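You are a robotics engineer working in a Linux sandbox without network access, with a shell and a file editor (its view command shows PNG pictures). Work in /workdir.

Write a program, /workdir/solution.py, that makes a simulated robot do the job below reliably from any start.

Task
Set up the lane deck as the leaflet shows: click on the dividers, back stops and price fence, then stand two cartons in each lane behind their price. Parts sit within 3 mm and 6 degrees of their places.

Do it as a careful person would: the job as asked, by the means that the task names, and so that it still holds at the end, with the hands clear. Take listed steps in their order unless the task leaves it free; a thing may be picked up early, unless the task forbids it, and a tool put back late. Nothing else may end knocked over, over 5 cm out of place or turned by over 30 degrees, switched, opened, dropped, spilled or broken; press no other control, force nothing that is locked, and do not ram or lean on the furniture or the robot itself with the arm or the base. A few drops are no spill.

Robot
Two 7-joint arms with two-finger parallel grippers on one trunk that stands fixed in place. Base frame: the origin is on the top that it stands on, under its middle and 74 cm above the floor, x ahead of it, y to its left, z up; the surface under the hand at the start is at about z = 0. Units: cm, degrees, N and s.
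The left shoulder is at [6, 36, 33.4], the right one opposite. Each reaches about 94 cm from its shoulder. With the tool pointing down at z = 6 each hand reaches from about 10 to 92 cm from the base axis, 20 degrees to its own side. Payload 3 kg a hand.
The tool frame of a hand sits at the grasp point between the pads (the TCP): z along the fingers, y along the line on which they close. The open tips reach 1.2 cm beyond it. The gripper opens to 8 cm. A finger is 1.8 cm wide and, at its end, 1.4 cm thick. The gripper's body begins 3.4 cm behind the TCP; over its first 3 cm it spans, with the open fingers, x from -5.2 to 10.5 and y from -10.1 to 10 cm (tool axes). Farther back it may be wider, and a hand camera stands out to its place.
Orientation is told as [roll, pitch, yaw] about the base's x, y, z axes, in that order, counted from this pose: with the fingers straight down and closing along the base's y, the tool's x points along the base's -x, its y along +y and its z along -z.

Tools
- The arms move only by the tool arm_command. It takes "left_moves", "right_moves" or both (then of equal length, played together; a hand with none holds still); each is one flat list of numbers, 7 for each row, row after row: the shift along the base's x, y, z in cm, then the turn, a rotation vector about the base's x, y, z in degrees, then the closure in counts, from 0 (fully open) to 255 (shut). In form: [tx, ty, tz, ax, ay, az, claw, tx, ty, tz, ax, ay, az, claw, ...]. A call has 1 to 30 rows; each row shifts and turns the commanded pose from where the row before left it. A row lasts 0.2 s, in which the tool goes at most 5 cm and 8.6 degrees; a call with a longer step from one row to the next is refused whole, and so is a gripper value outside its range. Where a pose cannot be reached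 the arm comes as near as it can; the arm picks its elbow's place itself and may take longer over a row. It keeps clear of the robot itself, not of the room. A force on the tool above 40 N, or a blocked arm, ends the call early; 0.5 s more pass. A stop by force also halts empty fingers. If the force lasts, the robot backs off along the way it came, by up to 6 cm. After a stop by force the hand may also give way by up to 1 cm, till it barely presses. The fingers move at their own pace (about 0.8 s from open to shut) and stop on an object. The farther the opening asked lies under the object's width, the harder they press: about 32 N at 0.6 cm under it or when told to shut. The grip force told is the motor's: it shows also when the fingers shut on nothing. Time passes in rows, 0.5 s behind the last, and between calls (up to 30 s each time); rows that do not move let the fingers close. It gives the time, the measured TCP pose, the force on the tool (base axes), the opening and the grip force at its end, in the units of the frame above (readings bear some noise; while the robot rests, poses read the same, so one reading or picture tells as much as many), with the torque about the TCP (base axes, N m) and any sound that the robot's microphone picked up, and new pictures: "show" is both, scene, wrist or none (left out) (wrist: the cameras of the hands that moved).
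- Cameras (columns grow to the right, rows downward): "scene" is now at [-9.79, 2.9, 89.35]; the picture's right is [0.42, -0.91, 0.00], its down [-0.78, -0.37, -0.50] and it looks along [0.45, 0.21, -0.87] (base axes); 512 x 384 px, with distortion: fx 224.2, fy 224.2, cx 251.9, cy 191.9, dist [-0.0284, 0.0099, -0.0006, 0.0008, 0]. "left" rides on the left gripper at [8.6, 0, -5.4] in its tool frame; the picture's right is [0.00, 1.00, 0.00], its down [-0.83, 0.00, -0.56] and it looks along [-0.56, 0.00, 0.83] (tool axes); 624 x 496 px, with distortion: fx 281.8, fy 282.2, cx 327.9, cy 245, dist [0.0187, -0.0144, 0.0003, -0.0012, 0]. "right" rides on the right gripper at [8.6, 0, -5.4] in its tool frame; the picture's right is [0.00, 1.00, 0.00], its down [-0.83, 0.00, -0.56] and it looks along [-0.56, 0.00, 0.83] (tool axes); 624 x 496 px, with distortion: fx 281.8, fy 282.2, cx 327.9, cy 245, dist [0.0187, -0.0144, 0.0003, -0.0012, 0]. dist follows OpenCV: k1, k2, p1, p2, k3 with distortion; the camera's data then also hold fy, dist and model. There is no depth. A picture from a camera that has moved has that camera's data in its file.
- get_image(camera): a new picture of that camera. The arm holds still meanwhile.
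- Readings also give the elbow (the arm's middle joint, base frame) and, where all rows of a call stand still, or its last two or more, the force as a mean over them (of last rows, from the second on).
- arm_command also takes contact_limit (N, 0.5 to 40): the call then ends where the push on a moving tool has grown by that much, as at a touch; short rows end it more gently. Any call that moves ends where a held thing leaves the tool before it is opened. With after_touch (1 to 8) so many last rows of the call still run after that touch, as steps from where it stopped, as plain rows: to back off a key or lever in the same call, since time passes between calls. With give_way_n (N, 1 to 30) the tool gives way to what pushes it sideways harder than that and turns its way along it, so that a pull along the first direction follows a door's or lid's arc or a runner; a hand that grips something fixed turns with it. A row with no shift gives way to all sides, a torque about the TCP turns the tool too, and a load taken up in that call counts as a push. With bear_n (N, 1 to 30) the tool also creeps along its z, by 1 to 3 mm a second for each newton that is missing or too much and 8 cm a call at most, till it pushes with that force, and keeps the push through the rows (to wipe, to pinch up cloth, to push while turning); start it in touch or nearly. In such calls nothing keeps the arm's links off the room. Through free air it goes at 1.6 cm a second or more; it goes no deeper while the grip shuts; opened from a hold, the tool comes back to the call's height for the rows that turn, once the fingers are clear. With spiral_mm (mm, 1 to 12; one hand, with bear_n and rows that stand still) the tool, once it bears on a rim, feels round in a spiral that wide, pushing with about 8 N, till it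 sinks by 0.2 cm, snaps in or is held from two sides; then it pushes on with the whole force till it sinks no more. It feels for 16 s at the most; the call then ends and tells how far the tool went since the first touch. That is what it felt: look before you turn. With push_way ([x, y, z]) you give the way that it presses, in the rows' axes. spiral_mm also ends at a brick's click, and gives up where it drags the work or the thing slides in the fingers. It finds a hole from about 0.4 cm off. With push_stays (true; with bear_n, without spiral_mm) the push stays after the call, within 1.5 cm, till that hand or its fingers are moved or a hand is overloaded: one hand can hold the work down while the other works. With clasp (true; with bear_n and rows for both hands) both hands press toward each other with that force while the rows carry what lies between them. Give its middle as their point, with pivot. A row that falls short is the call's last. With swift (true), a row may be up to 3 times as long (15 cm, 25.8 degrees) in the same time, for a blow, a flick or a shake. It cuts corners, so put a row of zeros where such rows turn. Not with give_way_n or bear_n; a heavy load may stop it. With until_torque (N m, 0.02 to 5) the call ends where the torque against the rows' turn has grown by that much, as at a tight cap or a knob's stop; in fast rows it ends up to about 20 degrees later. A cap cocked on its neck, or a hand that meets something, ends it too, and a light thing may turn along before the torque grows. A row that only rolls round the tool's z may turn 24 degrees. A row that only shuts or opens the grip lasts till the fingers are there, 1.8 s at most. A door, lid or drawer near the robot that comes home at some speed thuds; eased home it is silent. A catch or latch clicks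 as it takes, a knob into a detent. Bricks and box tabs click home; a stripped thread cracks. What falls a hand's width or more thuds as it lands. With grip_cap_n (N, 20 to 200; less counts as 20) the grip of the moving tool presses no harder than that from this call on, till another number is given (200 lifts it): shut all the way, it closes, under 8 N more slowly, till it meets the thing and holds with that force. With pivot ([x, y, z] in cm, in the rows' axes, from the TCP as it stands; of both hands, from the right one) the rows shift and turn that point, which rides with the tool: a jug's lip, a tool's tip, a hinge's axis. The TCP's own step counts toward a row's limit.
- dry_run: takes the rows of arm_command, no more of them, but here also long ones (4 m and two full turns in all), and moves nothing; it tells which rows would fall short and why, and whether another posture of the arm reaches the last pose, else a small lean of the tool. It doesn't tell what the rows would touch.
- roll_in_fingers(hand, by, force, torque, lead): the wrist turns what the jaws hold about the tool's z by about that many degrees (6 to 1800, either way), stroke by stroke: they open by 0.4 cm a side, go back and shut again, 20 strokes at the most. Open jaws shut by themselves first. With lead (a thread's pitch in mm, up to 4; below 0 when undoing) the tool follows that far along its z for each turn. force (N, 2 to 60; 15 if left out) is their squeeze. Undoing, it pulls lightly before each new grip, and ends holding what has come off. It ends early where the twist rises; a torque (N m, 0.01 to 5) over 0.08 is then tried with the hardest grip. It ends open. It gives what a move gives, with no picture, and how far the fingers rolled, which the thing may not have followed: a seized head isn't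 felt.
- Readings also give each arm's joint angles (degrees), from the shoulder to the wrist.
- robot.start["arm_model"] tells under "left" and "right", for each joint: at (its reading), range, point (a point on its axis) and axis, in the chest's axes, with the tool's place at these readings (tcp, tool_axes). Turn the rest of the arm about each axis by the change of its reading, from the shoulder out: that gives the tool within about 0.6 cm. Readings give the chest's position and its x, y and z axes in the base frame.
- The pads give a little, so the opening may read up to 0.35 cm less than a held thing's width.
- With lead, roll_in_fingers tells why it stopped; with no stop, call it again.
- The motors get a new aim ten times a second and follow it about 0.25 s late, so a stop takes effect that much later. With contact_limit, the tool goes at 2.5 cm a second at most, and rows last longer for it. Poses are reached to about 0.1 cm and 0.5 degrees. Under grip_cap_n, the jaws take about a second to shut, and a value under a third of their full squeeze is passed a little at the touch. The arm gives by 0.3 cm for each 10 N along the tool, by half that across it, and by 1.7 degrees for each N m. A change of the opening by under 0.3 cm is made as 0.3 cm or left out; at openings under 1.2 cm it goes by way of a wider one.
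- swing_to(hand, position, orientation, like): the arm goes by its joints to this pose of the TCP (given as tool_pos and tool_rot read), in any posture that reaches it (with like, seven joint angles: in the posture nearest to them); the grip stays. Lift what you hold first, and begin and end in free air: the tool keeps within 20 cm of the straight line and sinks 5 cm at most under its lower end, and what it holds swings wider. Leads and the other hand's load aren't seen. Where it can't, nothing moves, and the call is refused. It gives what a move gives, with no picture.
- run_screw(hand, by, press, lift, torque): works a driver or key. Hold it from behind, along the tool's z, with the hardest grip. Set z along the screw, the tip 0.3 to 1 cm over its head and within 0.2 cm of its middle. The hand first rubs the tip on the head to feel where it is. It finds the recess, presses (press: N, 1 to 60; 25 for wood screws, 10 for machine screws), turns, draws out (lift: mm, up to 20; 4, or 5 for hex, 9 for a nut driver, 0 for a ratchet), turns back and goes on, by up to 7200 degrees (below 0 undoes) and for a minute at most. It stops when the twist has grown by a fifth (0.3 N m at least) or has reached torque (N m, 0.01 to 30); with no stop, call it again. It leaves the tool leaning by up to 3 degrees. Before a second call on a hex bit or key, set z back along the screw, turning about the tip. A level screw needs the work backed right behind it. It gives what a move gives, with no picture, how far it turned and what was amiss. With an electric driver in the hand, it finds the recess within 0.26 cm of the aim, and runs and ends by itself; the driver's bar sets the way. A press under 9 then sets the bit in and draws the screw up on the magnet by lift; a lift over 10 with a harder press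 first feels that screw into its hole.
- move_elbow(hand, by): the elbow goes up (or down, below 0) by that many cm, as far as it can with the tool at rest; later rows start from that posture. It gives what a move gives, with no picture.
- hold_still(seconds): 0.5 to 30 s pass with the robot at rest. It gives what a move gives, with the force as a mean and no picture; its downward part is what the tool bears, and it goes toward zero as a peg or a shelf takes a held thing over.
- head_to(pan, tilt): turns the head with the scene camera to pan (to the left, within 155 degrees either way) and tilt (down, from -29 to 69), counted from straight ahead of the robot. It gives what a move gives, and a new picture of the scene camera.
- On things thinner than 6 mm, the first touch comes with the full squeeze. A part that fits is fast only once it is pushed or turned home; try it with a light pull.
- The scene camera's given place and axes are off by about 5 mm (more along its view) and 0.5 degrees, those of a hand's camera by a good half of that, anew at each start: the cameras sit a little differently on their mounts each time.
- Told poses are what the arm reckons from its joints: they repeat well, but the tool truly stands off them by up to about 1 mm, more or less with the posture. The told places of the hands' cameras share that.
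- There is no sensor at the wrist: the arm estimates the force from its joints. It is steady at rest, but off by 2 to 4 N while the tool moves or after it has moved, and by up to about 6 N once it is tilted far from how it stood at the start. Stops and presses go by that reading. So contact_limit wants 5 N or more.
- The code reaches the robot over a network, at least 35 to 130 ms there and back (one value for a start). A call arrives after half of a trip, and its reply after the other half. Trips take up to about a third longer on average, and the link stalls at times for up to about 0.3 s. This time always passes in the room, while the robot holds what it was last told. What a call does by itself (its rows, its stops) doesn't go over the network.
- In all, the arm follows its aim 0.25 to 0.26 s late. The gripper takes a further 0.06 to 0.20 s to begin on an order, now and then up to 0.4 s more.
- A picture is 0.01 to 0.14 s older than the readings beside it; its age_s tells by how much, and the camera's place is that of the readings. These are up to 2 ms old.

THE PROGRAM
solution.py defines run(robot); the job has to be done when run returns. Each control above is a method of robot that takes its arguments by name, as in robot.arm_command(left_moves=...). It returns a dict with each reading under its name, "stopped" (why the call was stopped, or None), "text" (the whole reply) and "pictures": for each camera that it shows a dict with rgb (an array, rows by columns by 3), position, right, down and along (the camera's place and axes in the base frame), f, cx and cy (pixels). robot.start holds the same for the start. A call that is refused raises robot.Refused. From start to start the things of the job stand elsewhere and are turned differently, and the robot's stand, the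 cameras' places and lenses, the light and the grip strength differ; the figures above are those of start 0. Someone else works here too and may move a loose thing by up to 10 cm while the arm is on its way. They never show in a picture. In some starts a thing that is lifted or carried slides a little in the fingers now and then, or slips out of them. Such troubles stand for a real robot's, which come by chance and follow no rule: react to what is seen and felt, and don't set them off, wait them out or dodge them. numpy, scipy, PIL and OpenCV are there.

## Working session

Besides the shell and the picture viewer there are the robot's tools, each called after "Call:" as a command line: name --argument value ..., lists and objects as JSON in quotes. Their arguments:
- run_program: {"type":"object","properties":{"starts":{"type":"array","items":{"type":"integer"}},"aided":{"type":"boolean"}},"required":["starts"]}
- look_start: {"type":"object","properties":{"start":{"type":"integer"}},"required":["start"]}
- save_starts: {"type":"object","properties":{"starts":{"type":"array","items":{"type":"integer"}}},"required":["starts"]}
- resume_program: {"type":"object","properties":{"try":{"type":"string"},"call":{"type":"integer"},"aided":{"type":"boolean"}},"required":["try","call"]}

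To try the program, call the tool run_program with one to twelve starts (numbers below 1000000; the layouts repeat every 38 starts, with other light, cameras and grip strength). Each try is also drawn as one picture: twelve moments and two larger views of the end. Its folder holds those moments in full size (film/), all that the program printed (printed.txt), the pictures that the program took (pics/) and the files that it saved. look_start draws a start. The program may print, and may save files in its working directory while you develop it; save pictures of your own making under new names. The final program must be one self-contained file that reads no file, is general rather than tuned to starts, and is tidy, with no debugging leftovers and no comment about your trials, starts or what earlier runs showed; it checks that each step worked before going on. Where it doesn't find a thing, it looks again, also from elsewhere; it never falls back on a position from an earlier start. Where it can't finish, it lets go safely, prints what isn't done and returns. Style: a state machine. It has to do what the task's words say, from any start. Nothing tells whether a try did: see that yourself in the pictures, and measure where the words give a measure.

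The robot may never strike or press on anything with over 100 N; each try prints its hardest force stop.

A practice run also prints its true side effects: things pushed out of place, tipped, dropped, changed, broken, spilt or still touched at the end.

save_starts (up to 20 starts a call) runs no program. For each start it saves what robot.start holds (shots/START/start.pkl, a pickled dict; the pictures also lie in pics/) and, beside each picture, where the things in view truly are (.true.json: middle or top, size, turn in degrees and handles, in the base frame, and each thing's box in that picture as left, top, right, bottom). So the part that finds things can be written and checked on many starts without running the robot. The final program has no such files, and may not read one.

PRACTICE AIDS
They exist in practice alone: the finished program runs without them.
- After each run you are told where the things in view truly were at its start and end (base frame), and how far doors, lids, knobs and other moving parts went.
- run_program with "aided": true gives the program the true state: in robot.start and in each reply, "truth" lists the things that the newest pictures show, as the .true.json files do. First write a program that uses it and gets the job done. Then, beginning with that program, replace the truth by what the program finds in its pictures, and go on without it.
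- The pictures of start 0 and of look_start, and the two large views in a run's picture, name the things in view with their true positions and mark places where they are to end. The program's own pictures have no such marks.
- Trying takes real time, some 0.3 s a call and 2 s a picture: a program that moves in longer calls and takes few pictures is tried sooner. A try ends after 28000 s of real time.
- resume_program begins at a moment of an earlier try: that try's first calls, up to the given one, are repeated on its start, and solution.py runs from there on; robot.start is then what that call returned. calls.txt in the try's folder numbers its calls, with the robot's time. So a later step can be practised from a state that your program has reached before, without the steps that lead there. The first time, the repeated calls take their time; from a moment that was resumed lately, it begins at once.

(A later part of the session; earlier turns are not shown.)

```bash
cd /workdir && ls && wc -l src/*.py dev/*.py && cat build.sh mk.sh && cat src/a_geometry.py src/b_deck.py
```

```text
__pycache__
bak
build.sh
dev
mk.sh
pics
runs
shots
solution.py
src
start0
tmp
   90 src/a_geometry.py
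  172 src/b_deck.py
   78 src/c_shapes.py
  349 src/c_sight.py
  252 src/d_arm.py
  244 src/e_plan.py
  351 src/f_job.py
   13 dev/common.py
   30 dev/data.py
   64 dev/hooks.py
   24 dev/kin0.py
   17 dev/labels.py
   24 dev/logs.py
   26 dev/mock.py
   32 dev/util.py
 1766 total
cd /workdir; cat src/a_geometry.py src/b_deck.py src/c_shapes.py src/c_sight.py src/d_arm.py src/e_plan.py src/f_job.py > solution.py
if [ "$1" != final ]; then cat dev/hooks.py >> solution.py; fi
python3 -m py_compile solution.py && wc -l solution.py
cd /workdir; cat src/a_geometry.py src/b_deck.py src/c_shapes.py src/c_sight.py src/d_arm.py src/e_plan.py $1 > solution.py; python3 -m py_compile solution.py
"""Sets up the lane deck: dividers, back stops and price fence, then the rear and the front cartons.

Lengths are in cm, angles in degrees and poses are 4 x 4 matrices. The deck's frame has its origin on
the table under the middle of the studs, x from the fence to the back stops and y to the left.
"""
import itertools
import math

import cv2
import numpy as np
from scipy.optimize import least_squares
from scipy.spatial import ConvexHull
from scipy.spatial.transform import Rotation


# ---------------------------------------------------------------------------------------- geometry

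def pose(position=(0, 0, 0), rotation=np.eye(3)):
    result = np.eye(4)
    result[:3, :3], result[:3, 3] = rotation, position
    return result


def shift(x=0.0, y=0.0, z=0.0):
    return pose((x, y, z))


def spin(x=0.0, y=0.0, z=0.0):
    """The turn by a rotation vector."""
    return pose(rotation=Rotation.from_rotvec((x, y, z), degrees=True).as_matrix())


def nudge(step):
    """The pose given by a shift and a rotation vector."""
    return shift(*step[:3]) @ spin(*step[3:])


def step_between(first, second):
    """The shift and the rotation vector from one pose to another, in their parent's axes."""
    turn = Rotation.from_matrix(second[:3, :3] @ first[:3, :3].T).as_rotvec(degrees=True)
    return np.r_[second[:3, 3] - first[:3, 3], turn]


def apart(first, second):
    """The distance and the angle between two poses."""
    step = step_between(first, second)
    return np.linalg.norm(step[:3]), np.linalg.norm(step[3:])


def inverse(frame):
    return np.linalg.inv(frame)


def moved(frame, points):
    return np.asarray(points, float) @ frame[:3, :3].T + frame[:3, 3]


def unit(vectors):
    return vectors / np.maximum(np.linalg.norm(vectors, axis=-1, keepdims=True), 1e-9)


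def wrap(angle, middle=0.0):
    return (angle - middle + 180) % 360 - 180 + middle


def box(x0, x1, y0, y1, z0, z1):
    """A box, as the matrix that maps the cube from -1 to 1 onto it."""
    low, high = np.array([x0, y0, z0], float), np.array([x1, y1, z1], float)
    return pose((low + high) / 2, np.diag(np.abs(high - low) / 2))


CUBE = np.array(list(itertools.product((-1.0, 1.0), repeat=3)))


def clearance(bodies, obstacles, far=3.0):
    """For each body, a row of boxes, its least gap to the obstacles (boxes), by separating axes."""
    bodies = np.asarray(bodies)
    obstacles = np.broadcast_to(obstacles, (len(bodies),) + np.shape(obstacles)[-3:])
    reach = [np.abs(boxes[..., :3, :3]).sum(-1) for boxes in (bodies, obstacles)]
    offset = np.abs(bodies[:, :, None, :3, 3] - obstacles[:, None, :, :3, 3])
    body, i, j = np.nonzero((offset - reach[0][:, :, None] - reach[1][:, None]).max(-1) < far)
    first, second = bodies[body, i, :3], obstacles[body, j, :3]
    a, b = (unit(boxes[..., :3].transpose(0, 2, 1)) for boxes in (first, second))
    axes = np.concatenate([a, b, unit(np.cross(a[:, :, None], b[:, None]).reshape(-1, 9, 3))], axis=1)
    gaps = np.abs(axes @ (first - second)[..., 3:])[..., 0]
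    gaps -= np.abs(axes @ first[..., :3]).sum(-1) + np.abs(axes @ second[..., :3]).sum(-1)
    gaps[np.linalg.norm(axes, axis=-1) < 0.5] = -np.inf
    least = np.full(len(bodies), far)
    np.minimum.at(least, body, gaps.max(axis=1))
    return least


# ---------------------------------------------------------------------------------------- the deck

LANES = (('rose soap', 2.8, 8.5), ('air freshener', 3.2, 7.8), ('flush block', 3.6, 7.0), ('moth ball', 3.0, 7.4))
LANE_WIDTH, LANE_FRONT, LANE_PLAY = 7.7, -6.8, 0.8
LANE_Y = [LANE_WIDTH * (1.5 - lane) for lane in range(len(LANES))]
DIVIDER_Y = [LANE_WIDTH * (2 - line_number) for line_number in range(len(LANES) + 1)]
STOP_X = [LANE_FRONT + 2 * depth + LANE_PLAY + 1.3 for _, depth, _ in LANES]
FENCE_X = -7.6
DECK_TOP, STUD_HEIGHT = 1.4, 0.72
DECK_BOX = box(-9.3, 7.4, -17.8, 17.8, 0, DECK_TOP)
STUDS = np.array([(FENCE_X, y, DECK_TOP) for y in (13, -13)]
                 + [(x, y, DECK_TOP) for y in DIVIDER_Y for x in (-5, 5)]
                 + [(x, y + side, DECK_TOP) for x, y in zip(STOP_X, LANE_Y) for side in (1.2, -1.2)])
STUD_OUTLINE = np.array([(radius * math.cos(angle), radius * math.sin(angle), height)
                         for radius, height in ((0.3, 0), (0.3, 0.42), (0.13, STUD_HEIGHT))
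                         for angle in np.arange(16) * math.pi / 8])
STUD_MIDDLE = np.array([0, 0, 0.3])


# ---------------------------------------------------------------------------------------- pictures

class View:
    """A picture freed of distortion, with the pose of its camera."""

    def __init__(self, picture, mount=np.eye(4), hand=()):
        self.focal = np.array([picture['f'], picture.get('fy', picture['f'])])
        self.centre = np.array([picture['cx'], picture['cy']])
        lens = np.array([[self.focal[0], 0, self.centre[0]], [0, self.focal[1], self.centre[1]], [0, 0, 1]])
        self.size = picture['rgb'].shape[1::-1]
        maps = cv2.initUndistortRectifyMap(lens, np.array(picture.get('dist', [0.0] * 5), float), None, lens,
                                           self.size, cv2.CV_32FC1)
        self.rgb = cv2.remap(np.float32(picture['rgb']), *maps, cv2.INTER_CUBIC, borderMode=cv2.BORDER_REPLICATE).clip(0)
        axes = Rotation.from_matrix(np.array([picture['right'], picture['down'], picture['along']]).T)
        self.told = pose(picture['position'], axes.as_matrix())
        self.frame = self.told @ mount
        self.free = np.zeros(self.size[::-1], np.float32)
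        self.free[5:-5, 5:-5] = 1
        for part in hand:
            self.fill(self.free, moved(part, CUBE), 0)
        self.free = cv2.erode(self.free, np.ones((5, 5)))

    @property
    def eye(self):
        return self.frame[:3, 3]

    def project(self, points, frame=None):
        frame = self.frame if frame is None else frame
        local = (points - frame[:3, 3]) @ frame[:3, :3]
        return local[..., :2] / np.maximum(local[..., 2:], 0.2) * self.focal + self.centre

    def rays(self, pixels):
        flat = (pixels - self.centre) / self.focal
        return np.concatenate([flat, np.ones_like(flat[..., :1])], -1) @ self.frame[:3, :3].T

    def on_level(self, pixels, height):
        rays = self.rays(pixels)
        return self.eye + rays * (height - self.eye[2]) / np.minimum(rays[..., 2:], -1e-3)

    def fill(self, image, points, value):
        """Paints the outline of a convex body."""
        corners = np.clip(self.project(points), -20000, 20000)
        cv2.fillConvexPoly(image, cv2.convexHull(np.int32(np.round(corners * 16))), value, shift=4)


def sample(image, pixels):
    """The image at these pixels, interpolated, and zero outside it."""
    flat = np.float32(pixels).reshape(-1, 2)
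    padded = np.resize(flat, (len(flat) // 256 + 1, 256, 2)) if len(flat) else np.zeros((1, 1, 2), np.float32)
    values = cv2.remap(image, padded, None, cv2.INTER_LINEAR)
    return values.reshape(-1, *image.shape[2:])[:len(flat)].reshape(pixels.shape[:-1] + image.shape[2:])


def grid(xs, ys, zs):
    return np.stack(np.meshgrid(xs, ys, zs, indexing='ij'), -1)


def blur(image, sigma):
    return cv2.GaussianBlur(image, (0, 0), sigma)


def blueness(view):
    return np.log((view.rgb[..., 2] + 12) / (view.rgb[..., 0] + 12))


def find_deck(view):
    """The deck's rough pose: a blue plate with the table all round it."""
    cell = 0.5
    points = grid(np.arange(-10, 85, cell), np.arange(-70, 95, cell), [DECK_TOP])[:, :, 0]
    pixels = view.project(points)
    blue = sample(blueness(view), pixels) * sample(view.free, pixels)
    patch = grid(*[np.arange(-24, 24.1, cell)] * 2, [0])[:, :, 0]
    best, found = 0.6, None
    for yaw in range(-30, 31, 2):
        outside = (np.abs(moved(spin(z=-yaw), patch)) - np.diag(DECK_BOX)[:3]).max(-1, where=[True, True, False], initial=-9)
        plate, table = outside < 0, (outside > 0) & (outside < 3)
        match = cv2.matchTemplate(blue, np.float32(plate), cv2.TM_CCOEFF_NORMED, mask=np.float32(plate | table))
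        match[~np.isfinite(match) | (match > 1)] = 0
        at = np.unravel_index(match.argmax(), match.shape)
        if match[at] > best:
            middle = points[at[0] + len(patch) // 2, at[1] + len(patch) // 2]
            best, found = match[at], shift(*middle[:2]) @ spin(z=yaw) @ shift(*-DECK_BOX[:2, 3])
    return found


def align_deck(view, deck):
    """The deck's pose near a rough one at which its studs fall on the pale spots, or None."""
    cell = 0.1
    pixels = view.project(moved(deck, grid(np.arange(-16, 16, cell), np.arange(-24, 24, cell), [DECK_TOP + 0.3])[:, :, 0]))
    blue = sample(blueness(view), pixels)
    spots = np.clip(blur(blue, 7) - blur(blue, 2), -0.05, 0.1) * sample(view.free, pixels)
    moves = grid(np.arange(-35, 36), np.arange(-35, 36), [0]).reshape(-1, 3)[:, :2]
    best, found = 0.025, None
    for yaw in np.arange(-7, 7.1, 0.5):
        cells = np.int32(np.round((moved(spin(z=yaw), STUDS)[:, :2] + (16, 24)) / cell))[None] + moves[:, None]
        match = spots[cells[..., 0], cells[..., 1]].mean(1)
        if match.max() > best:
            best, found = match.max(), deck @ shift(*moves[match.argmax()] * cell) @ spin(z=yaw)
    return found


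def find_studs(view, deck, studs, reach):
    """Those of the studs that show within so many cm of where they are expected, and their pixels."""
    pale = view.rgb[..., 0] - view.rgb[..., 2]
    found, pixels = [], []
    for stud in studs:
        middle = moved(deck, stud + STUD_MIDDLE)
        expected, outline = view.project(middle), view.project(moved(deck, stud + STUD_OUTLINE))
        half = int(np.abs(outline - expected).max()) + 4
        search = int(reach * view.focal[0] / np.linalg.norm(middle - view.eye)) + 2
        corner = np.int32(np.round(expected)) - half
        (left, top), (right, bottom) = corner - search, corner + 2 * half + search + 1
        if min(left, top) < 0 or right > view.size[0] or bottom > view.size[1] or not view.free[top:bottom, left:right].all():
            continue
        fine = np.zeros((8 * half + 4,) * 2, np.float32)
        cv2.fillConvexPoly(fine, cv2.convexHull(np.int32(np.round(((outline - corner) * 4 + 1.5) * 16))), 1, shift=4)
        template = blur(cv2.resize(fine, None, fx=0.25, fy=0.25, interpolation=cv2.INTER_AREA), 1)
        match = cv2.matchTemplate(pale[top:bottom, left:right], template, cv2.TM_CCOEFF_NORMED)
        row, column = np.unravel_index(match.argmax(), match.shape)
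        if match.max() > 0.7 and 0 < min(row, column) and max(row, column) < 2 * search:
            peak = [(a - c) / (a - 2 * b + c) / 2 for a, b, c in (match[row, column - 1:column + 2], match[row - 1:row + 2, column])]
            found.append(stud + STUD_MIDDLE)
            pixels.append(expected + (column - search, row - search) + peak)
    return np.reshape(found, (-1, 3)), np.reshape(pixels, (-1, 2))


def calibrate(views, deck):
    """From each hand's views of the studs: the deck's pose, and how each camera sits off its told pose."""
    sightings = []
    for hand, own_views in enumerate(views):
        for view in own_views:
            near = align_deck(view, deck)
            studs, pixels = find_studs(view, near, STUDS, 0.3) if near is not None else ((), ())
            if len(studs) >= 8:
                sightings.append((hand, view, studs, pixels))
    if any(sum(seen[0] == hand for seen in sightings) < 3 for hand in range(len(views))):
        return None

    def unpack(values):
        steps = values[3:].reshape(-1, 6)
        return deck @ shift(*values[:2]) @ spin(z=values[2]), steps[:len(views)], steps[len(views):]

    def errors(values):
        placed, mounts, slack = unpack(values)
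        misses = [view.project(moved(placed, studs), view.told @ nudge(mounts[hand] + own)) - pixels
                  for (hand, view, studs, pixels), own in zip(sightings, slack)]
        return np.concatenate([part.ravel() for part in (*misses, slack * np.repeat([8, 5], 3), mounts * 0.6)])

    fit = least_squares(errors, np.zeros(3 + 6 * (len(views) + len(sightings))), loss='soft_l1', f_scale=0.4)
    placed, mounts, _ = unpack(fit.x)
    return (placed, [nudge(mount) for mount in mounts]) if np.median(np.abs(fit.fun)) < 0.5 else None
```

```bash
cd /workdir && cat src/c_shapes.py src/c_sight.py
```

```text
# ---------------------------------------------------------------------------------------- the parts

def prism(outline, half_width):
    """The corners of a body with this outline in x and z."""
    return np.array([(x, y, z) for x, z in outline for y in (-half_width, half_width)], float)


def block(x0, x1, half_width, top):
    return prism([(x0, 0), (x1, 0), (x1, top), (x0, top)], half_width)


class Shape:
    """A body made of convex pieces, with points spread over its faces and along its edges."""

    def __init__(self, *pieces):
        self.pieces, self.corners = pieces, np.concatenate(pieces)
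        self.boxes = np.array([box(*np.c_[piece.min(0), piece.max(0)].ravel()) for piece in pieces])
        self.middle = (self.corners.min(0) + self.corners.max(0)) / 2
        self.radius = np.linalg.norm(self.corners - self.middle, axis=1).max()
        self.planes = [np.unique(ConvexHull(piece).equations.round(6), axis=0) for piece in pieces]
        edges, faces = [], []
        for piece, planes in zip(pieces, self.planes):
            on_plane = np.abs(planes[:, :3] @ piece.T + planes[:, 3:]) < 1e-4
            for a, b in itertools.combinations(range(len(planes)), 2):
                ends = piece[on_plane[a] & on_plane[b]]
                if len(ends) == 2 and planes[a, :3] @ planes[b, :3] < 0.8:
                    count = min(math.ceil(np.linalg.norm(ends[1] - ends[0]) / 0.3), 50)
                    edges += [(point, unit(ends[1] - ends[0]), planes[a, :3], planes[b, :3])
                              for point in np.linspace(*ends, 2 * count + 1)[1::2]]
            for plane, corners in zip(planes, on_plane):
                faces += [(point, plane[:3]) for point in self.spread(piece[corners], plane[:3])]
        edges, faces = np.array(edges), np.array(faces)
        covered = [self.depth(edges[:, 0] + 0.02 * (edges[:, 2 + side] - edges[:, 3 - side] * lean)) > 0
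                   for side in (0, 1) for lean in (-1, 1)]
        self.edges = edges[~(covered[0] | covered[1] | covered[3])]
        self.faces = faces[self.depth(faces[:, 0] + 0.02 * faces[:, 1]) < 0]

    @staticmethod
    def spread(corners, normal, pitch=0.55):
        across = unit(np.cross(normal, np.eye(3)[np.abs(normal).argmin()]))
        axes = np.array([across, np.cross(normal, across)])
        flat = (corners - corners[0]) @ axes.T
        steps = [np.linspace(low, high, 2 * max(1, round((high - low) / pitch)) + 1)[1::2]
                 for low, high in zip(flat.min(0), flat.max(0))]
        points = grid(*steps, [0]).reshape(-1, 3)[:, :2]
        sides = ConvexHull(flat).equations
        return corners[0] + points[(points @ sides[:, :2].T + sides[:, 2]).max(1) < 0] @ axes

    def depth(self, points):
        """How far inside the body the points lie; below zero outside it."""
        return np.max([-(points @ planes[:, :3].T + planes[:, 3]).max(-1) for planes in self.planes], axis=0)

    def hit(self, frame, eye, rays):
        """At what multiple of each ray from the eye the body in this pose is met (inf: never)."""
        eye, rays = (eye - frame[:3, 3]) @ frame[:3, :3], rays @ frame[:3, :3]
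        nearest = np.full(rays.shape[:-1], np.inf)
        for planes in self.planes:
            slope = rays @ planes[:, :3].T + 1e-12
            cross = -(planes[:, :3] @ eye + planes[:, 3]) / slope
            enter, leave = np.where(slope < 0, cross, 0).max(-1), np.where(slope > 0, cross, np.inf).min(-1)
            nearest = np.where(enter < leave, np.minimum(nearest, enter), nearest)
        return nearest


def rounded_blade(half_length, top, radius):
    arc = [(half_length - radius + radius * math.cos(angle), top - radius + radius * math.sin(angle))
           for angle in np.radians([0, 30, 60, 90])]
    return [(side * x, z) for x, z in [(half_length, FOOT), *arc] for side in (1, -1)]


FOOT, CARTON_WIDTH = 0.85, 5.5
DIVIDER_SHAPE = Shape(block(-6.2, 6.2, 0.8, FOOT), prism(rounded_blade(6.0, 4.0, 0.8), 0.15))
STOP_SHAPE = Shape(block(-1.3, -0.9, 2.1, 5.6), block(-0.9, 1.3, 2.1, FOOT),
                   prism([(-0.9, FOOT), (1.1, FOOT), (-0.9, 3.5)], 0.175))
FENCE_SHAPE = Shape(block(-0.8, -0.5, 16.3, 3.4), block(-0.5, 0.8, 16.3, FOOT))
CARTON_SHAPES = [Shape(block(-depth / 2, depth / 2, CARTON_WIDTH / 2, height)) for _, depth, height in LANES]


# ---------------------------------------------------------------------------------------- seeing the parts

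RED, PURPLE, TEAL, ORANGE, PALE, DARK, YELLOW, GROUND = range(8)
# How each colour shows beside the table's: its share, and the means, spreads and correlations of its three tones.
PAINTS = [
    (RED, 0.42, (-0.77, -0.728, -0.404), (0.30, 0.419, 0.232), (0.70, 0.64, 0.94)),
    (RED, 0.18, (-0.31, -0.651, -0.594), (0.34, 0.378, 0.267), (0.89, 0.83, 0.98)),
    (PURPLE, 0.42, (-0.66, 0.270, -0.350), (0.35, 0.141, 0.218), (-0.51, 0.62, -0.91)),
    (PURPLE, 0.18, (-0.27, 0.470, -0.578), (0.39, 0.125, 0.257), (-0.86, 0.68, -0.91)),
    (TEAL, 0.48, (-0.47, 0.815, 0.281), (0.33, 0.451, 0.181), (-0.05, -0.21, 0.98)),
    (TEAL, 0.12, (-1.01, 0.744, 0.256), (0.34, 0.355, 0.135), (-0.28, -0.21, 0.90)),
    (ORANGE, 0.44, (-0.64, -1.452, 0.146), (0.32, 0.353, 0.145), (0.21, 0.45, -0.69)),
    (ORANGE, 0.16, (-0.23, -0.305, -0.039), (0.40, 0.296, 0.033), (0.22, -0.54, -0.36)),
    (PALE, 1.41, (-0.05, 0.167, -0.027), (0.20, 0.033, 0.012), (-0.15, -0.38, -0.26)),
    (PALE, 0.09, (-0.56, 0.195, -0.013), (0.26, 0.075, 0.015), (-0.20, -0.21, -0.31)),
    (DARK, 0.68, (-1.72, 0.056, 0.010), (0.35, 0.077, 0.030), (-0.26, 0.12, -0.47)),
    (DARK, 0.32, (-1.30, 0.236, -0.018), (0.42, 0.053, 0.023), (-0.08, -0.34, -0.27)),
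    (YELLOW, 0.40, (-0.30, -1.067, 0.560), (0.27, 0.461, 0.228), (0.67, -0.66, -0.98)),
    (GROUND, 2.84, (0.01, 0.013, -0.006), (0.16, 0.023, 0.012), (0.41, -0.40, -0.45)),
    (GROUND, 0.16, (-0.55, -0.052, 0.018), (0.29, 0.060, 0.021), (0.43, -0.48, -0.55)),
    (GROUND, 1.31, (-0.29, 0.402, -0.018), (0.31, 0.109, 0.022), (-0.79, -0.68, 0.74)),
    (GROUND, 0.19, (-1.13, 0.347, 0.003), (0.31, 0.189, 0.028), (0.07, -0.15, -0.70))]
ON_TABLE = np.array([1.0, 1.0, 0.002, 0.02, 0.02, 10.0])
ANYHOW = np.array([1.0, 1.0, 1.0, 15.0, 15.0, 15.0])


def ramp(values, none, full):
    return np.clip((values - none) / (full - none), 0, 1)


def table_colour(views, deck):
    """The colour that the table has for one camera, taken round the deck."""
    points = moved(deck, grid(np.r_[-16:-10, 9:18], np.arange(-20, 20), [0]).reshape(-1, 3))
    return np.median(np.concatenate([sample(view.rgb, pixels)[sample(view.free, pixels) > 0.9]
                                     for view in views for pixels in [view.project(points)]]), axis=0)


def tones(image):
    """Lightness, blue against red, and green against both."""
    red, green, blue = cv2.split(np.log(image))
    return cv2.merge([np.log(image.mean(-1)), blue - red, green - (red + blue) / 2])


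def classify(view, table):
    """Gives the view its maps of the tones, relative to the table, and of the colour classes."""
    relative = np.float32(view.rgb / table)
    view.tones, smooth = tones(blur(relative, 0.6) + 0.15), tones(blur(relative, 0.8) + 0.04)
    odds = np.zeros((8, *view.free.shape), np.float32)
    for colour, share, mean, spread, (a, b, c) in PAINTS:
        whiten = inverse(np.linalg.cholesky(np.array([[1, a, b], [a, 1, c], [b, c, 1]]) * np.outer(spread, spread)))
        distance = cv2.transform(cv2.transform(smooth, np.c_[whiten, -whiten @ mean]) ** 2, np.ones((1, 3)))
        odds[colour] += share * np.linalg.det(whiten) * np.exp(-np.minimum(distance, 80) / 2)
    classes = odds / (odds.sum(0) + 0.003) * ramp(view.rgb.max(-1), 254, 248)
    # The print on a carton counts as the colour round it.
    classes[:PALE] = [cv2.morphologyEx(blur(one, 0.7), cv2.MORPH_CLOSE, np.ones((5, 5))) for one in classes[:PALE]]
    classes[PALE:] *= 1 - classes[:PALE].max(0)
    view.classes = cv2.merge(list(classes))


class Kind:
    """What parts of one sort look like and how they may lie."""

    def __init__(self, name, shape, colour, tips, reversible, count):
        self.name, self.shape, self.colour, self.reversible, self.count = name, shape, colour, reversible, count
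        self.rests = [self.resting(spin(*tip)) for tip in [(0, 0, 0), *tips]]
        self.paint = np.full(len(shape.faces), colour)
        self.rounding = 0.04 if colour < PALE else 0.0
        self.own = np.float32(np.arange(8) == colour)
        if colour < PALE:
            self.own[PALE] = 0.6
        if colour == YELLOW:
            self.own[:PALE] = 0.6
            _, y, z = shape.faces[:, 0].T
            for lane, middle in enumerate(LANE_Y):
                self.paint[(shape.faces[:, 1, 0] < -0.9) & (np.abs(y - middle) < 3.3) & (np.abs(z - 1.7) < 1.2)] = lane

    def resting(self, tip):
        """The pose, with this turn, in which the part lies on the level 0 with its middle over the origin."""
        return shift(*-moved(tip, self.shape.middle)[:2], -moved(tip, self.shape.corners)[:, 2].min()) @ tip

    def twins(self, frame):
        """The poses that look and serve the same as this one."""
        return [frame, frame @ spin(z=180)] if self.reversible else [frame]


DIVIDER = Kind('divider', DIVIDER_SHAPE, PALE, [(102, 0, 0)], True, 5)
STOP = Kind('back stop', STOP_SHAPE, DARK, [(0, -90, 0), (90, 0, 0), (-90, 0, 0), (0, 115, 0)], False, 4)
FENCE = Kind('price fence', FENCE_SHAPE, YELLOW, [(0, -90, 0), (0, 117, 0)], False, 1)
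CARTONS = [Kind(f'{name} carton', shape, lane, [(0, 90, 0), (90, 0, 0)], True, 2)
           for lane, ((name, _, _), shape) in enumerate(zip(LANES, CARTON_SHAPES))]
KINDS = [*CARTONS, STOP, FENCE, DIVIDER]
LEAFLET = Kind('leaflet', Shape(prism([(0, 0), (19.3, 0), (9.65, 26.5)], 21)), PALE, [], False, 1)
LEAFLET.shape.boxes = np.array([spin(y=20) @ box(-0.35, 9, -21.6, 21.6, -3, 28.8), box(9, 20, -21.6, 21.6, 0, 27)])
ARM_FOOT = Kind("arm's foot", Shape(block(-16, 8.3, 9, 14)), PALE, [], False, 2)
HEAD_POLE = Kind("head's pole", Shape(block(-6, 6, 6, 2), block(-3.5, 3.5, 3.5, 85)), DARK, [], False, 1)


class Thing:
    """One part, with its pose and, once it has been put there, its place."""

    def __init__(self, kind, frame):
        self.kind, self.frame, self.place = kind, frame, None

    @property
    def middle(self):
        return moved(self.frame, self.kind.shape.middle)

    @property
    def boxes(self):
        return self.frame @ self.kind.shape.boxes

    def is_at(self, frame, distance, angle):
        return any(np.less(apart(twin, frame), (distance, angle)).all() for twin in self.kind.twins(self.frame))

    def overlaps(self, others, share=0.04):
        """Whether more than this share of the thing would lie inside one of the others."""
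        inner = moved(self.frame, self.kind.shape.faces[:, 0] - 0.12 * self.kind.shape.faces[:, 1])
        return any((other.kind.shape.depth(moved(inverse(other.frame), inner)) > 0).mean() > share for other in others
                   if np.linalg.norm(self.middle - other.middle) < self.kind.shape.radius + other.kind.shape.radius)


def in_sight(view, points, things):
    """Which of the points the view shows, hidden by neither the hand nor the things."""
    seen = sample(view.free, view.project(points)) > 0.9
    rays = points - view.eye
    for thing in things:
        offset = thing.middle - view.eye
        near = seen & (np.linalg.norm(np.cross(unit(rays), offset), axis=1) < thing.kind.shape.radius)
        if near.any():
            seen[near] = thing.kind.shape.hit(thing.frame, view.eye, rays[near]) > 0.998
    return seen


def visible_edges(thing, view, others):
    """Points on the thing's edges that the view shows, the normals there in the picture, and which are outline."""
    edges = thing.kind.shape.edges @ thing.frame[:3, :3].T
    edges[:, 0] += thing.frame[:3, 3]
    facing = ((view.eye - edges[:, :1]) * edges[:, 2:]).sum(-1) > 0
    keep = facing.any(1)
    keep[keep] = in_sight(view, edges[keep, 0], [thing, *others])
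    points, along, first, second = edges[keep].transpose(1, 0, 2)
    pixels = view.project(points)
    normals = unit(view.project(points + 0.05 * along) - pixels)[:, ::-1] * (1, -1)
    normals *= np.where(((view.project(points + 0.05 * (first + second)) - pixels) * normals).sum(1) < 0, -1, 1)[:, None]
    outline = np.isinf(thing.kind.shape.hit(thing.frame, view.eye, view.rays(pixels + 1.2 * normals)))
    return points - thing.kind.rounding * (first + second), normals, outline & ~facing[keep].all(1)


def match_edges(thing, view, others, reach, fine):
    """Looks across each edge for the change of colour class or, if fine, of colour."""
    points, normals, outline = visible_edges(thing, view, others)
    if not fine:
        points, normals = points[outline], normals[outline]
    pixels = view.project(points)
    span = max(2.0, reach * view.focal[0] / np.linalg.norm(thing.middle - view.eye))
    offsets = np.arange(-math.ceil(span) - 2, math.ceil(span) + 2.1, 0.5)
    across = pixels[:, None] + offsets[:, None] * normals[:, None]
    if fine:
        sideways = 1.2 * normals[:, None, ::-1] * (1, -1)
        tones = sum(sample(view.tones, across + side * sideways) for side in (-1, 0, 1)) / 3
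        change = np.linalg.norm(tones[:, 2:] - tones[:, :-2], axis=-1) / 0.05
    else:
        own = sample(view.classes, across) @ thing.kind.own
        change = (own[:, :-2] - own[:, 2:]) / 0.2
    change *= sample(view.free, across[:, 1:-1]) > 0.9
    before, peak, after = change[:, :-2], change[:, 1:-1], change[:, 2:]
    offsets = offsets[2:-2]
    liked = np.sqrt(np.maximum(peak, 0)) * ((peak > before) & (peak >= after)) * np.exp(-(offsets / span) ** 2)
    at = np.arange(len(points)), liked.argmax(1)
    exact = offsets[at[1]] + 0.25 * (after - before)[at] / np.maximum((2 * peak - before - after)[at], 1e-6)
    weights = ramp(peak[at], 0.3, 1.5) * (liked[at] > 0)
    return points, normals, np.clip(exact, -span - 1, span + 1), weights, span


def refine(thing, views, others, spread=ON_TABLE, basis=None, stages=((0.6, 0), (0.4, 0), (0.25, 0), (0.15, 1), (0.1, 1), (0.1, 1))):
    """The thing moved so that its edges fall on those in the views; spread is its freedom in the basis' axes."""
    basis = shift(*thing.middle) if basis is None else basis
    start, step = inverse(basis) @ thing.frame, np.zeros(6)
    fitted = Thing(thing.kind, thing.frame)
    for reach, fine in stages:
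        slopes, misses, weights, scales = [], [], [], []
        for view in views:
            points, normals, offsets, weight, span = match_edges(fitted, view, others, reach, fine)
            local = moved(inverse(basis), points)
            slopes.append(np.transpose([((view.project(moved(basis @ nudge(small), local)) - view.project(points))
                                         * normals).sum(1) * 100 for small in np.eye(6) / 100]))
            misses.append(offsets)
            weights.append(weight)
            scales.append(np.full(len(weight), 0.6 if fine else span / 3))
        slopes, misses, weights, scales = map(np.concatenate, (slopes, misses, weights, scales))
        change = np.zeros(6)
        for loosened in (3, 2, 1, 1):
            trust = weights / (1 + ((misses - slopes @ change) / scales / loosened) ** 2) / (3 * scales) ** 2
            change = np.linalg.solve(slopes.T * trust @ slopes + np.diag(spread ** -2), slopes.T * trust @ misses - step / spread ** 2)
        step += change
        fitted.frame = basis @ nudge(step) @ start
    return fitted


def agreement(thing, views, others):
    """How well the views bear the thing out (1 at best), and how much of it they show (1: a whole view)."""
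    kind, total, shown = thing.kind, 0.0, 0.0
    alike = [other for other in others if other.kind.colour == kind.colour]
    points, normals = moved(thing.frame, kind.shape.faces[:, 0]), kind.shape.faces[:, 1] @ thing.frame[:3, :3].T
    for view in views:
        area = (unit(view.eye - points) * normals).sum(1)
        seen = area > 0
        seen[seen] = in_sight(view, points[seen], [thing, *others])
        if seen.sum() < 10:
            continue
        classes = sample(view.classes, view.project(points[seen]))
        colour = classes[np.arange(len(classes)), kind.paint[seen]] + classes[:, PALE] * (0.6 if kind.colour != PALE and kind.colour != DARK else 0)
        inside = np.average(np.minimum(colour, 1) - classes[:, GROUND], weights=area[seen])
        rim, outward, outline = visible_edges(thing, view, others)
        outline[outline] = in_sight(view, view.eye + 2 * (rim[outline] - view.eye), alike)
        pixels, outward = view.project(rim[outline]), 1.8 * outward[outline]
        drop = (sample(view.classes, pixels - outward) - sample(view.classes, pixels + outward)) @ kind.own
        share = area[seen].sum() / area[area > 0].sum()
        total += share * (inside + (ramp(drop, 0.1, 0.5).mean() if len(drop) else 0)) / 2
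        shown += share
    return total / max(shown, 1e-6), shown


def best_views(thing, views, count=5):
    """The nearest views that have the thing in them."""
    corners = moved(thing.frame, thing.kind.shape.corners)
    worth = [sample(view.free, view.project(corners)).mean() ** 2 / np.linalg.norm(view.eye - thing.middle) for view in views]
    return [views[at] for at in np.argsort(worth)[::-1][:count] if worth[at] > 0]


class Volume:
    """For each cell over a piece of the table, what colour the views give it."""

    CELL = np.array([0.35, 0.35, 0.7])

    def __init__(self, views, deck, low, high, known):
        self.frame = deck @ shift(*low, self.CELL[2] / 2)
        counts = np.ceil(np.r_[np.subtract(high, low), 10] / self.CELL).astype(int)
        cells = moved(self.frame, grid(*map(np.arange, counts)) * self.CELL)
        self.classes, seen = np.zeros((*counts, 8), np.float32), np.zeros(counts, np.float32)
        for view in views:
            free = view.free.copy()
            for thing in known:
                for piece in thing.kind.shape.pieces:
                    view.fill(free, moved(thing.frame, piece), 0)
            pixels = view.project(cells)
            self.classes += sample(view.classes * free[..., None], pixels)
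            seen += sample(free, pixels)
        self.classes /= (seen + 0.5)[..., None]

    def guesses(self, kind, levels, count, known):
        """The poses in which the kind best fills cells of its colour and leaves those round it free."""
        own = self.classes @ kind.own
        fill = own - 2 * self.classes[..., GROUND]
        core = self.classes[..., kind.colour] - 2 * self.classes[..., GROUND]
        cells = np.argwhere(cv2.dilate(core[..., :8].max(-1), np.ones((7, 7))) > 0.2)
        pad = math.ceil((kind.shape.radius + 1) / self.CELL[0]) + 1
        fill, own = (np.pad(field, ((pad, pad), (pad, pad), (0, 8))) for field in (fill, np.maximum(fill, 0)))
        strides = np.array(fill.strides) // fill.itemsize
        starts = (cells + pad) @ strides[:2]
        faces = kind.shape.faces[np.linspace(0, len(kind.shape.faces) - 1, 70).astype(int)]
        found = []
        for rest, level in itertools.product(kind.rests, levels if len(cells) else ()):
            for yaw in np.arange(0, 360 if not kind.reversible or abs(rest[2, 1]) > 0.5 else 180, min(10, 28 / kind.shape.radius)):
                frame = shift(z=level) @ spin(z=yaw) @ rest
                inner, outer = (np.round((moved(frame, faces[:, 0] + depth * faces[:, 1]) - (0, 0, self.CELL[2] / 2)) / self.CELL)
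                                .astype(int) for depth in (-0.12, 0.9))
                inner[:, 2] = inner[:, 2].clip(0)
                score = (fill.ravel()[starts[:, None] + inner @ strides].mean(1)
                         - 0.8 * own.ravel()[starts[:, None] + outer[outer[:, 2] >= 0] @ strides].mean(1))
                for _ in range(kind.count + 1):
                    at = score.argmax()
                    found.append((score[at], self.frame @ shift(*cells[at] * self.CELL[:2], -self.CELL[2] / 2) @ frame))
                    score[np.abs(cells - cells[at]).max(1) < 6] = -9
        kept = []
        for score, frame in sorted(found, key=lambda guess: -guess[0]):
            if score < 0.05 or len(kept) == count:
                break
            guess = Thing(kind, frame)
            if not any(guess.is_at(other.frame, 1.5, 25) for other in kept) and not guess.overlaps(known, 0.2):
                kept.append(guess)
        return kept


def search(kind, volume, views, known, wanted, levels=(0,)):
    """Up to so many things of the kind, beyond the known ones, that the views bear out."""
    guesses = []
    for guess in volume.guesses(kind, levels, 5 * wanted + 7, known):
        near = best_views(guess, views)
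        guess = refine(guess, near, known, stages=((0.6, 0), (0.4, 0), (0.25, 0)))
        guesses.append((agreement(guess, near, known)[0], guess))
    found = []
    for score, guess in sorted(guesses, key=lambda pair: -pair[0]):
        if len(found) < wanted and score > 0.45 and not guess.overlaps(known + found):
            found.append(guess)
    return found


def find_leaflet(views, deck):
    """The pose of the middle of the leaflet's front foot: a pale strip with bare table before and beside it."""
    cell = 0.5
    points = grid(np.arange(10, 42, cell), np.arange(-46, 46, cell), [0])[:, :, 0]
    ground = [sample(view.classes[..., GROUND] * view.free, view.project(moved(deck, points))) for view in views]
    covered = 1 - np.sort(ground, axis=0)[-2]
    patch = grid(np.arange(-9, 9.1, cell), np.arange(-26, 26.1, cell), [0])[:, :, 0]
    best, found = 0.5, None
    for yaw in range(-20, 21):
        x, y, _ = moved(spin(z=-yaw), patch).transpose(2, 0, 1)
        strip, around = (x > 0) & (np.abs(y) < 21), (np.abs(x) < 2.5) & (np.abs(y) < 23.5)
        weights = (strip & around) / (strip & around).sum() - (~strip & around) / (~strip & around).sum()
        match = cv2.matchTemplate(covered, np.float32(weights), cv2.TM_CCORR)
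        at = np.unravel_index(match.argmax(), match.shape)
        if match[at] > best:
            best, found = match[at], deck @ shift(*points[at[0] + len(x) // 2, at[1] + x.shape[1] // 2]) @ spin(z=yaw)
    return found


def find_clutter(views, deck, things):
    """Boxes over what stands to the right of the parts: the room through which no view shows the table."""
    xs, ys = np.arange(-28, 40, 4), np.arange(-46, -70, -1)
    points = moved(deck, grid(np.arange(-30, 38), ys, [7])[:, :, 0])
    ground, seen = np.zeros((2,) + points.shape[:2], bool)
    for view in views:
        shown = in_sight(view, points.reshape(-1, 3), things).reshape(seen.shape)
        ground |= shown & (sample(view.classes[..., GROUND], view.project(points)) > 0.6)
        seen |= shown
    filled = cv2.erode(np.uint8(seen & ~ground), np.ones((2, 2))).reshape(len(xs), 4, -1).any(1)
    filled[:, -1] = True
    return [deck @ box(x - 2, x + 2, -130, ys[row.argmax()] + 1, 0, 20) for x, row in zip(xs, filled)]


def deck_offset(view, deck, things):
    """The small shift that brings the deck to where this view shows its free studs."""
    clear = np.all([in_sight(view, moved(deck, STUDS + corner), things) for corner in CUBE * (0.6, 0.6, 0.3) + (0, 0, 0.4)], axis=0)
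    studs, pixels = find_studs(view, deck, STUDS[clear], 0.3)
    if len(studs) < 3:
        return np.eye(4)
    points = moved(deck, studs)
    pivot = shift(*points.mean(0))

    def offset(step):
        return pivot @ nudge(step) @ inverse(pivot)

    def errors(step):
        return np.r_[(view.project(moved(offset(step), points)) - pixels).ravel(), step * (4, 4, 4, 8, 8, 6)]

    return offset(least_squares(errors, np.zeros(6), loss='soft_l1', f_scale=0.5).x)
```

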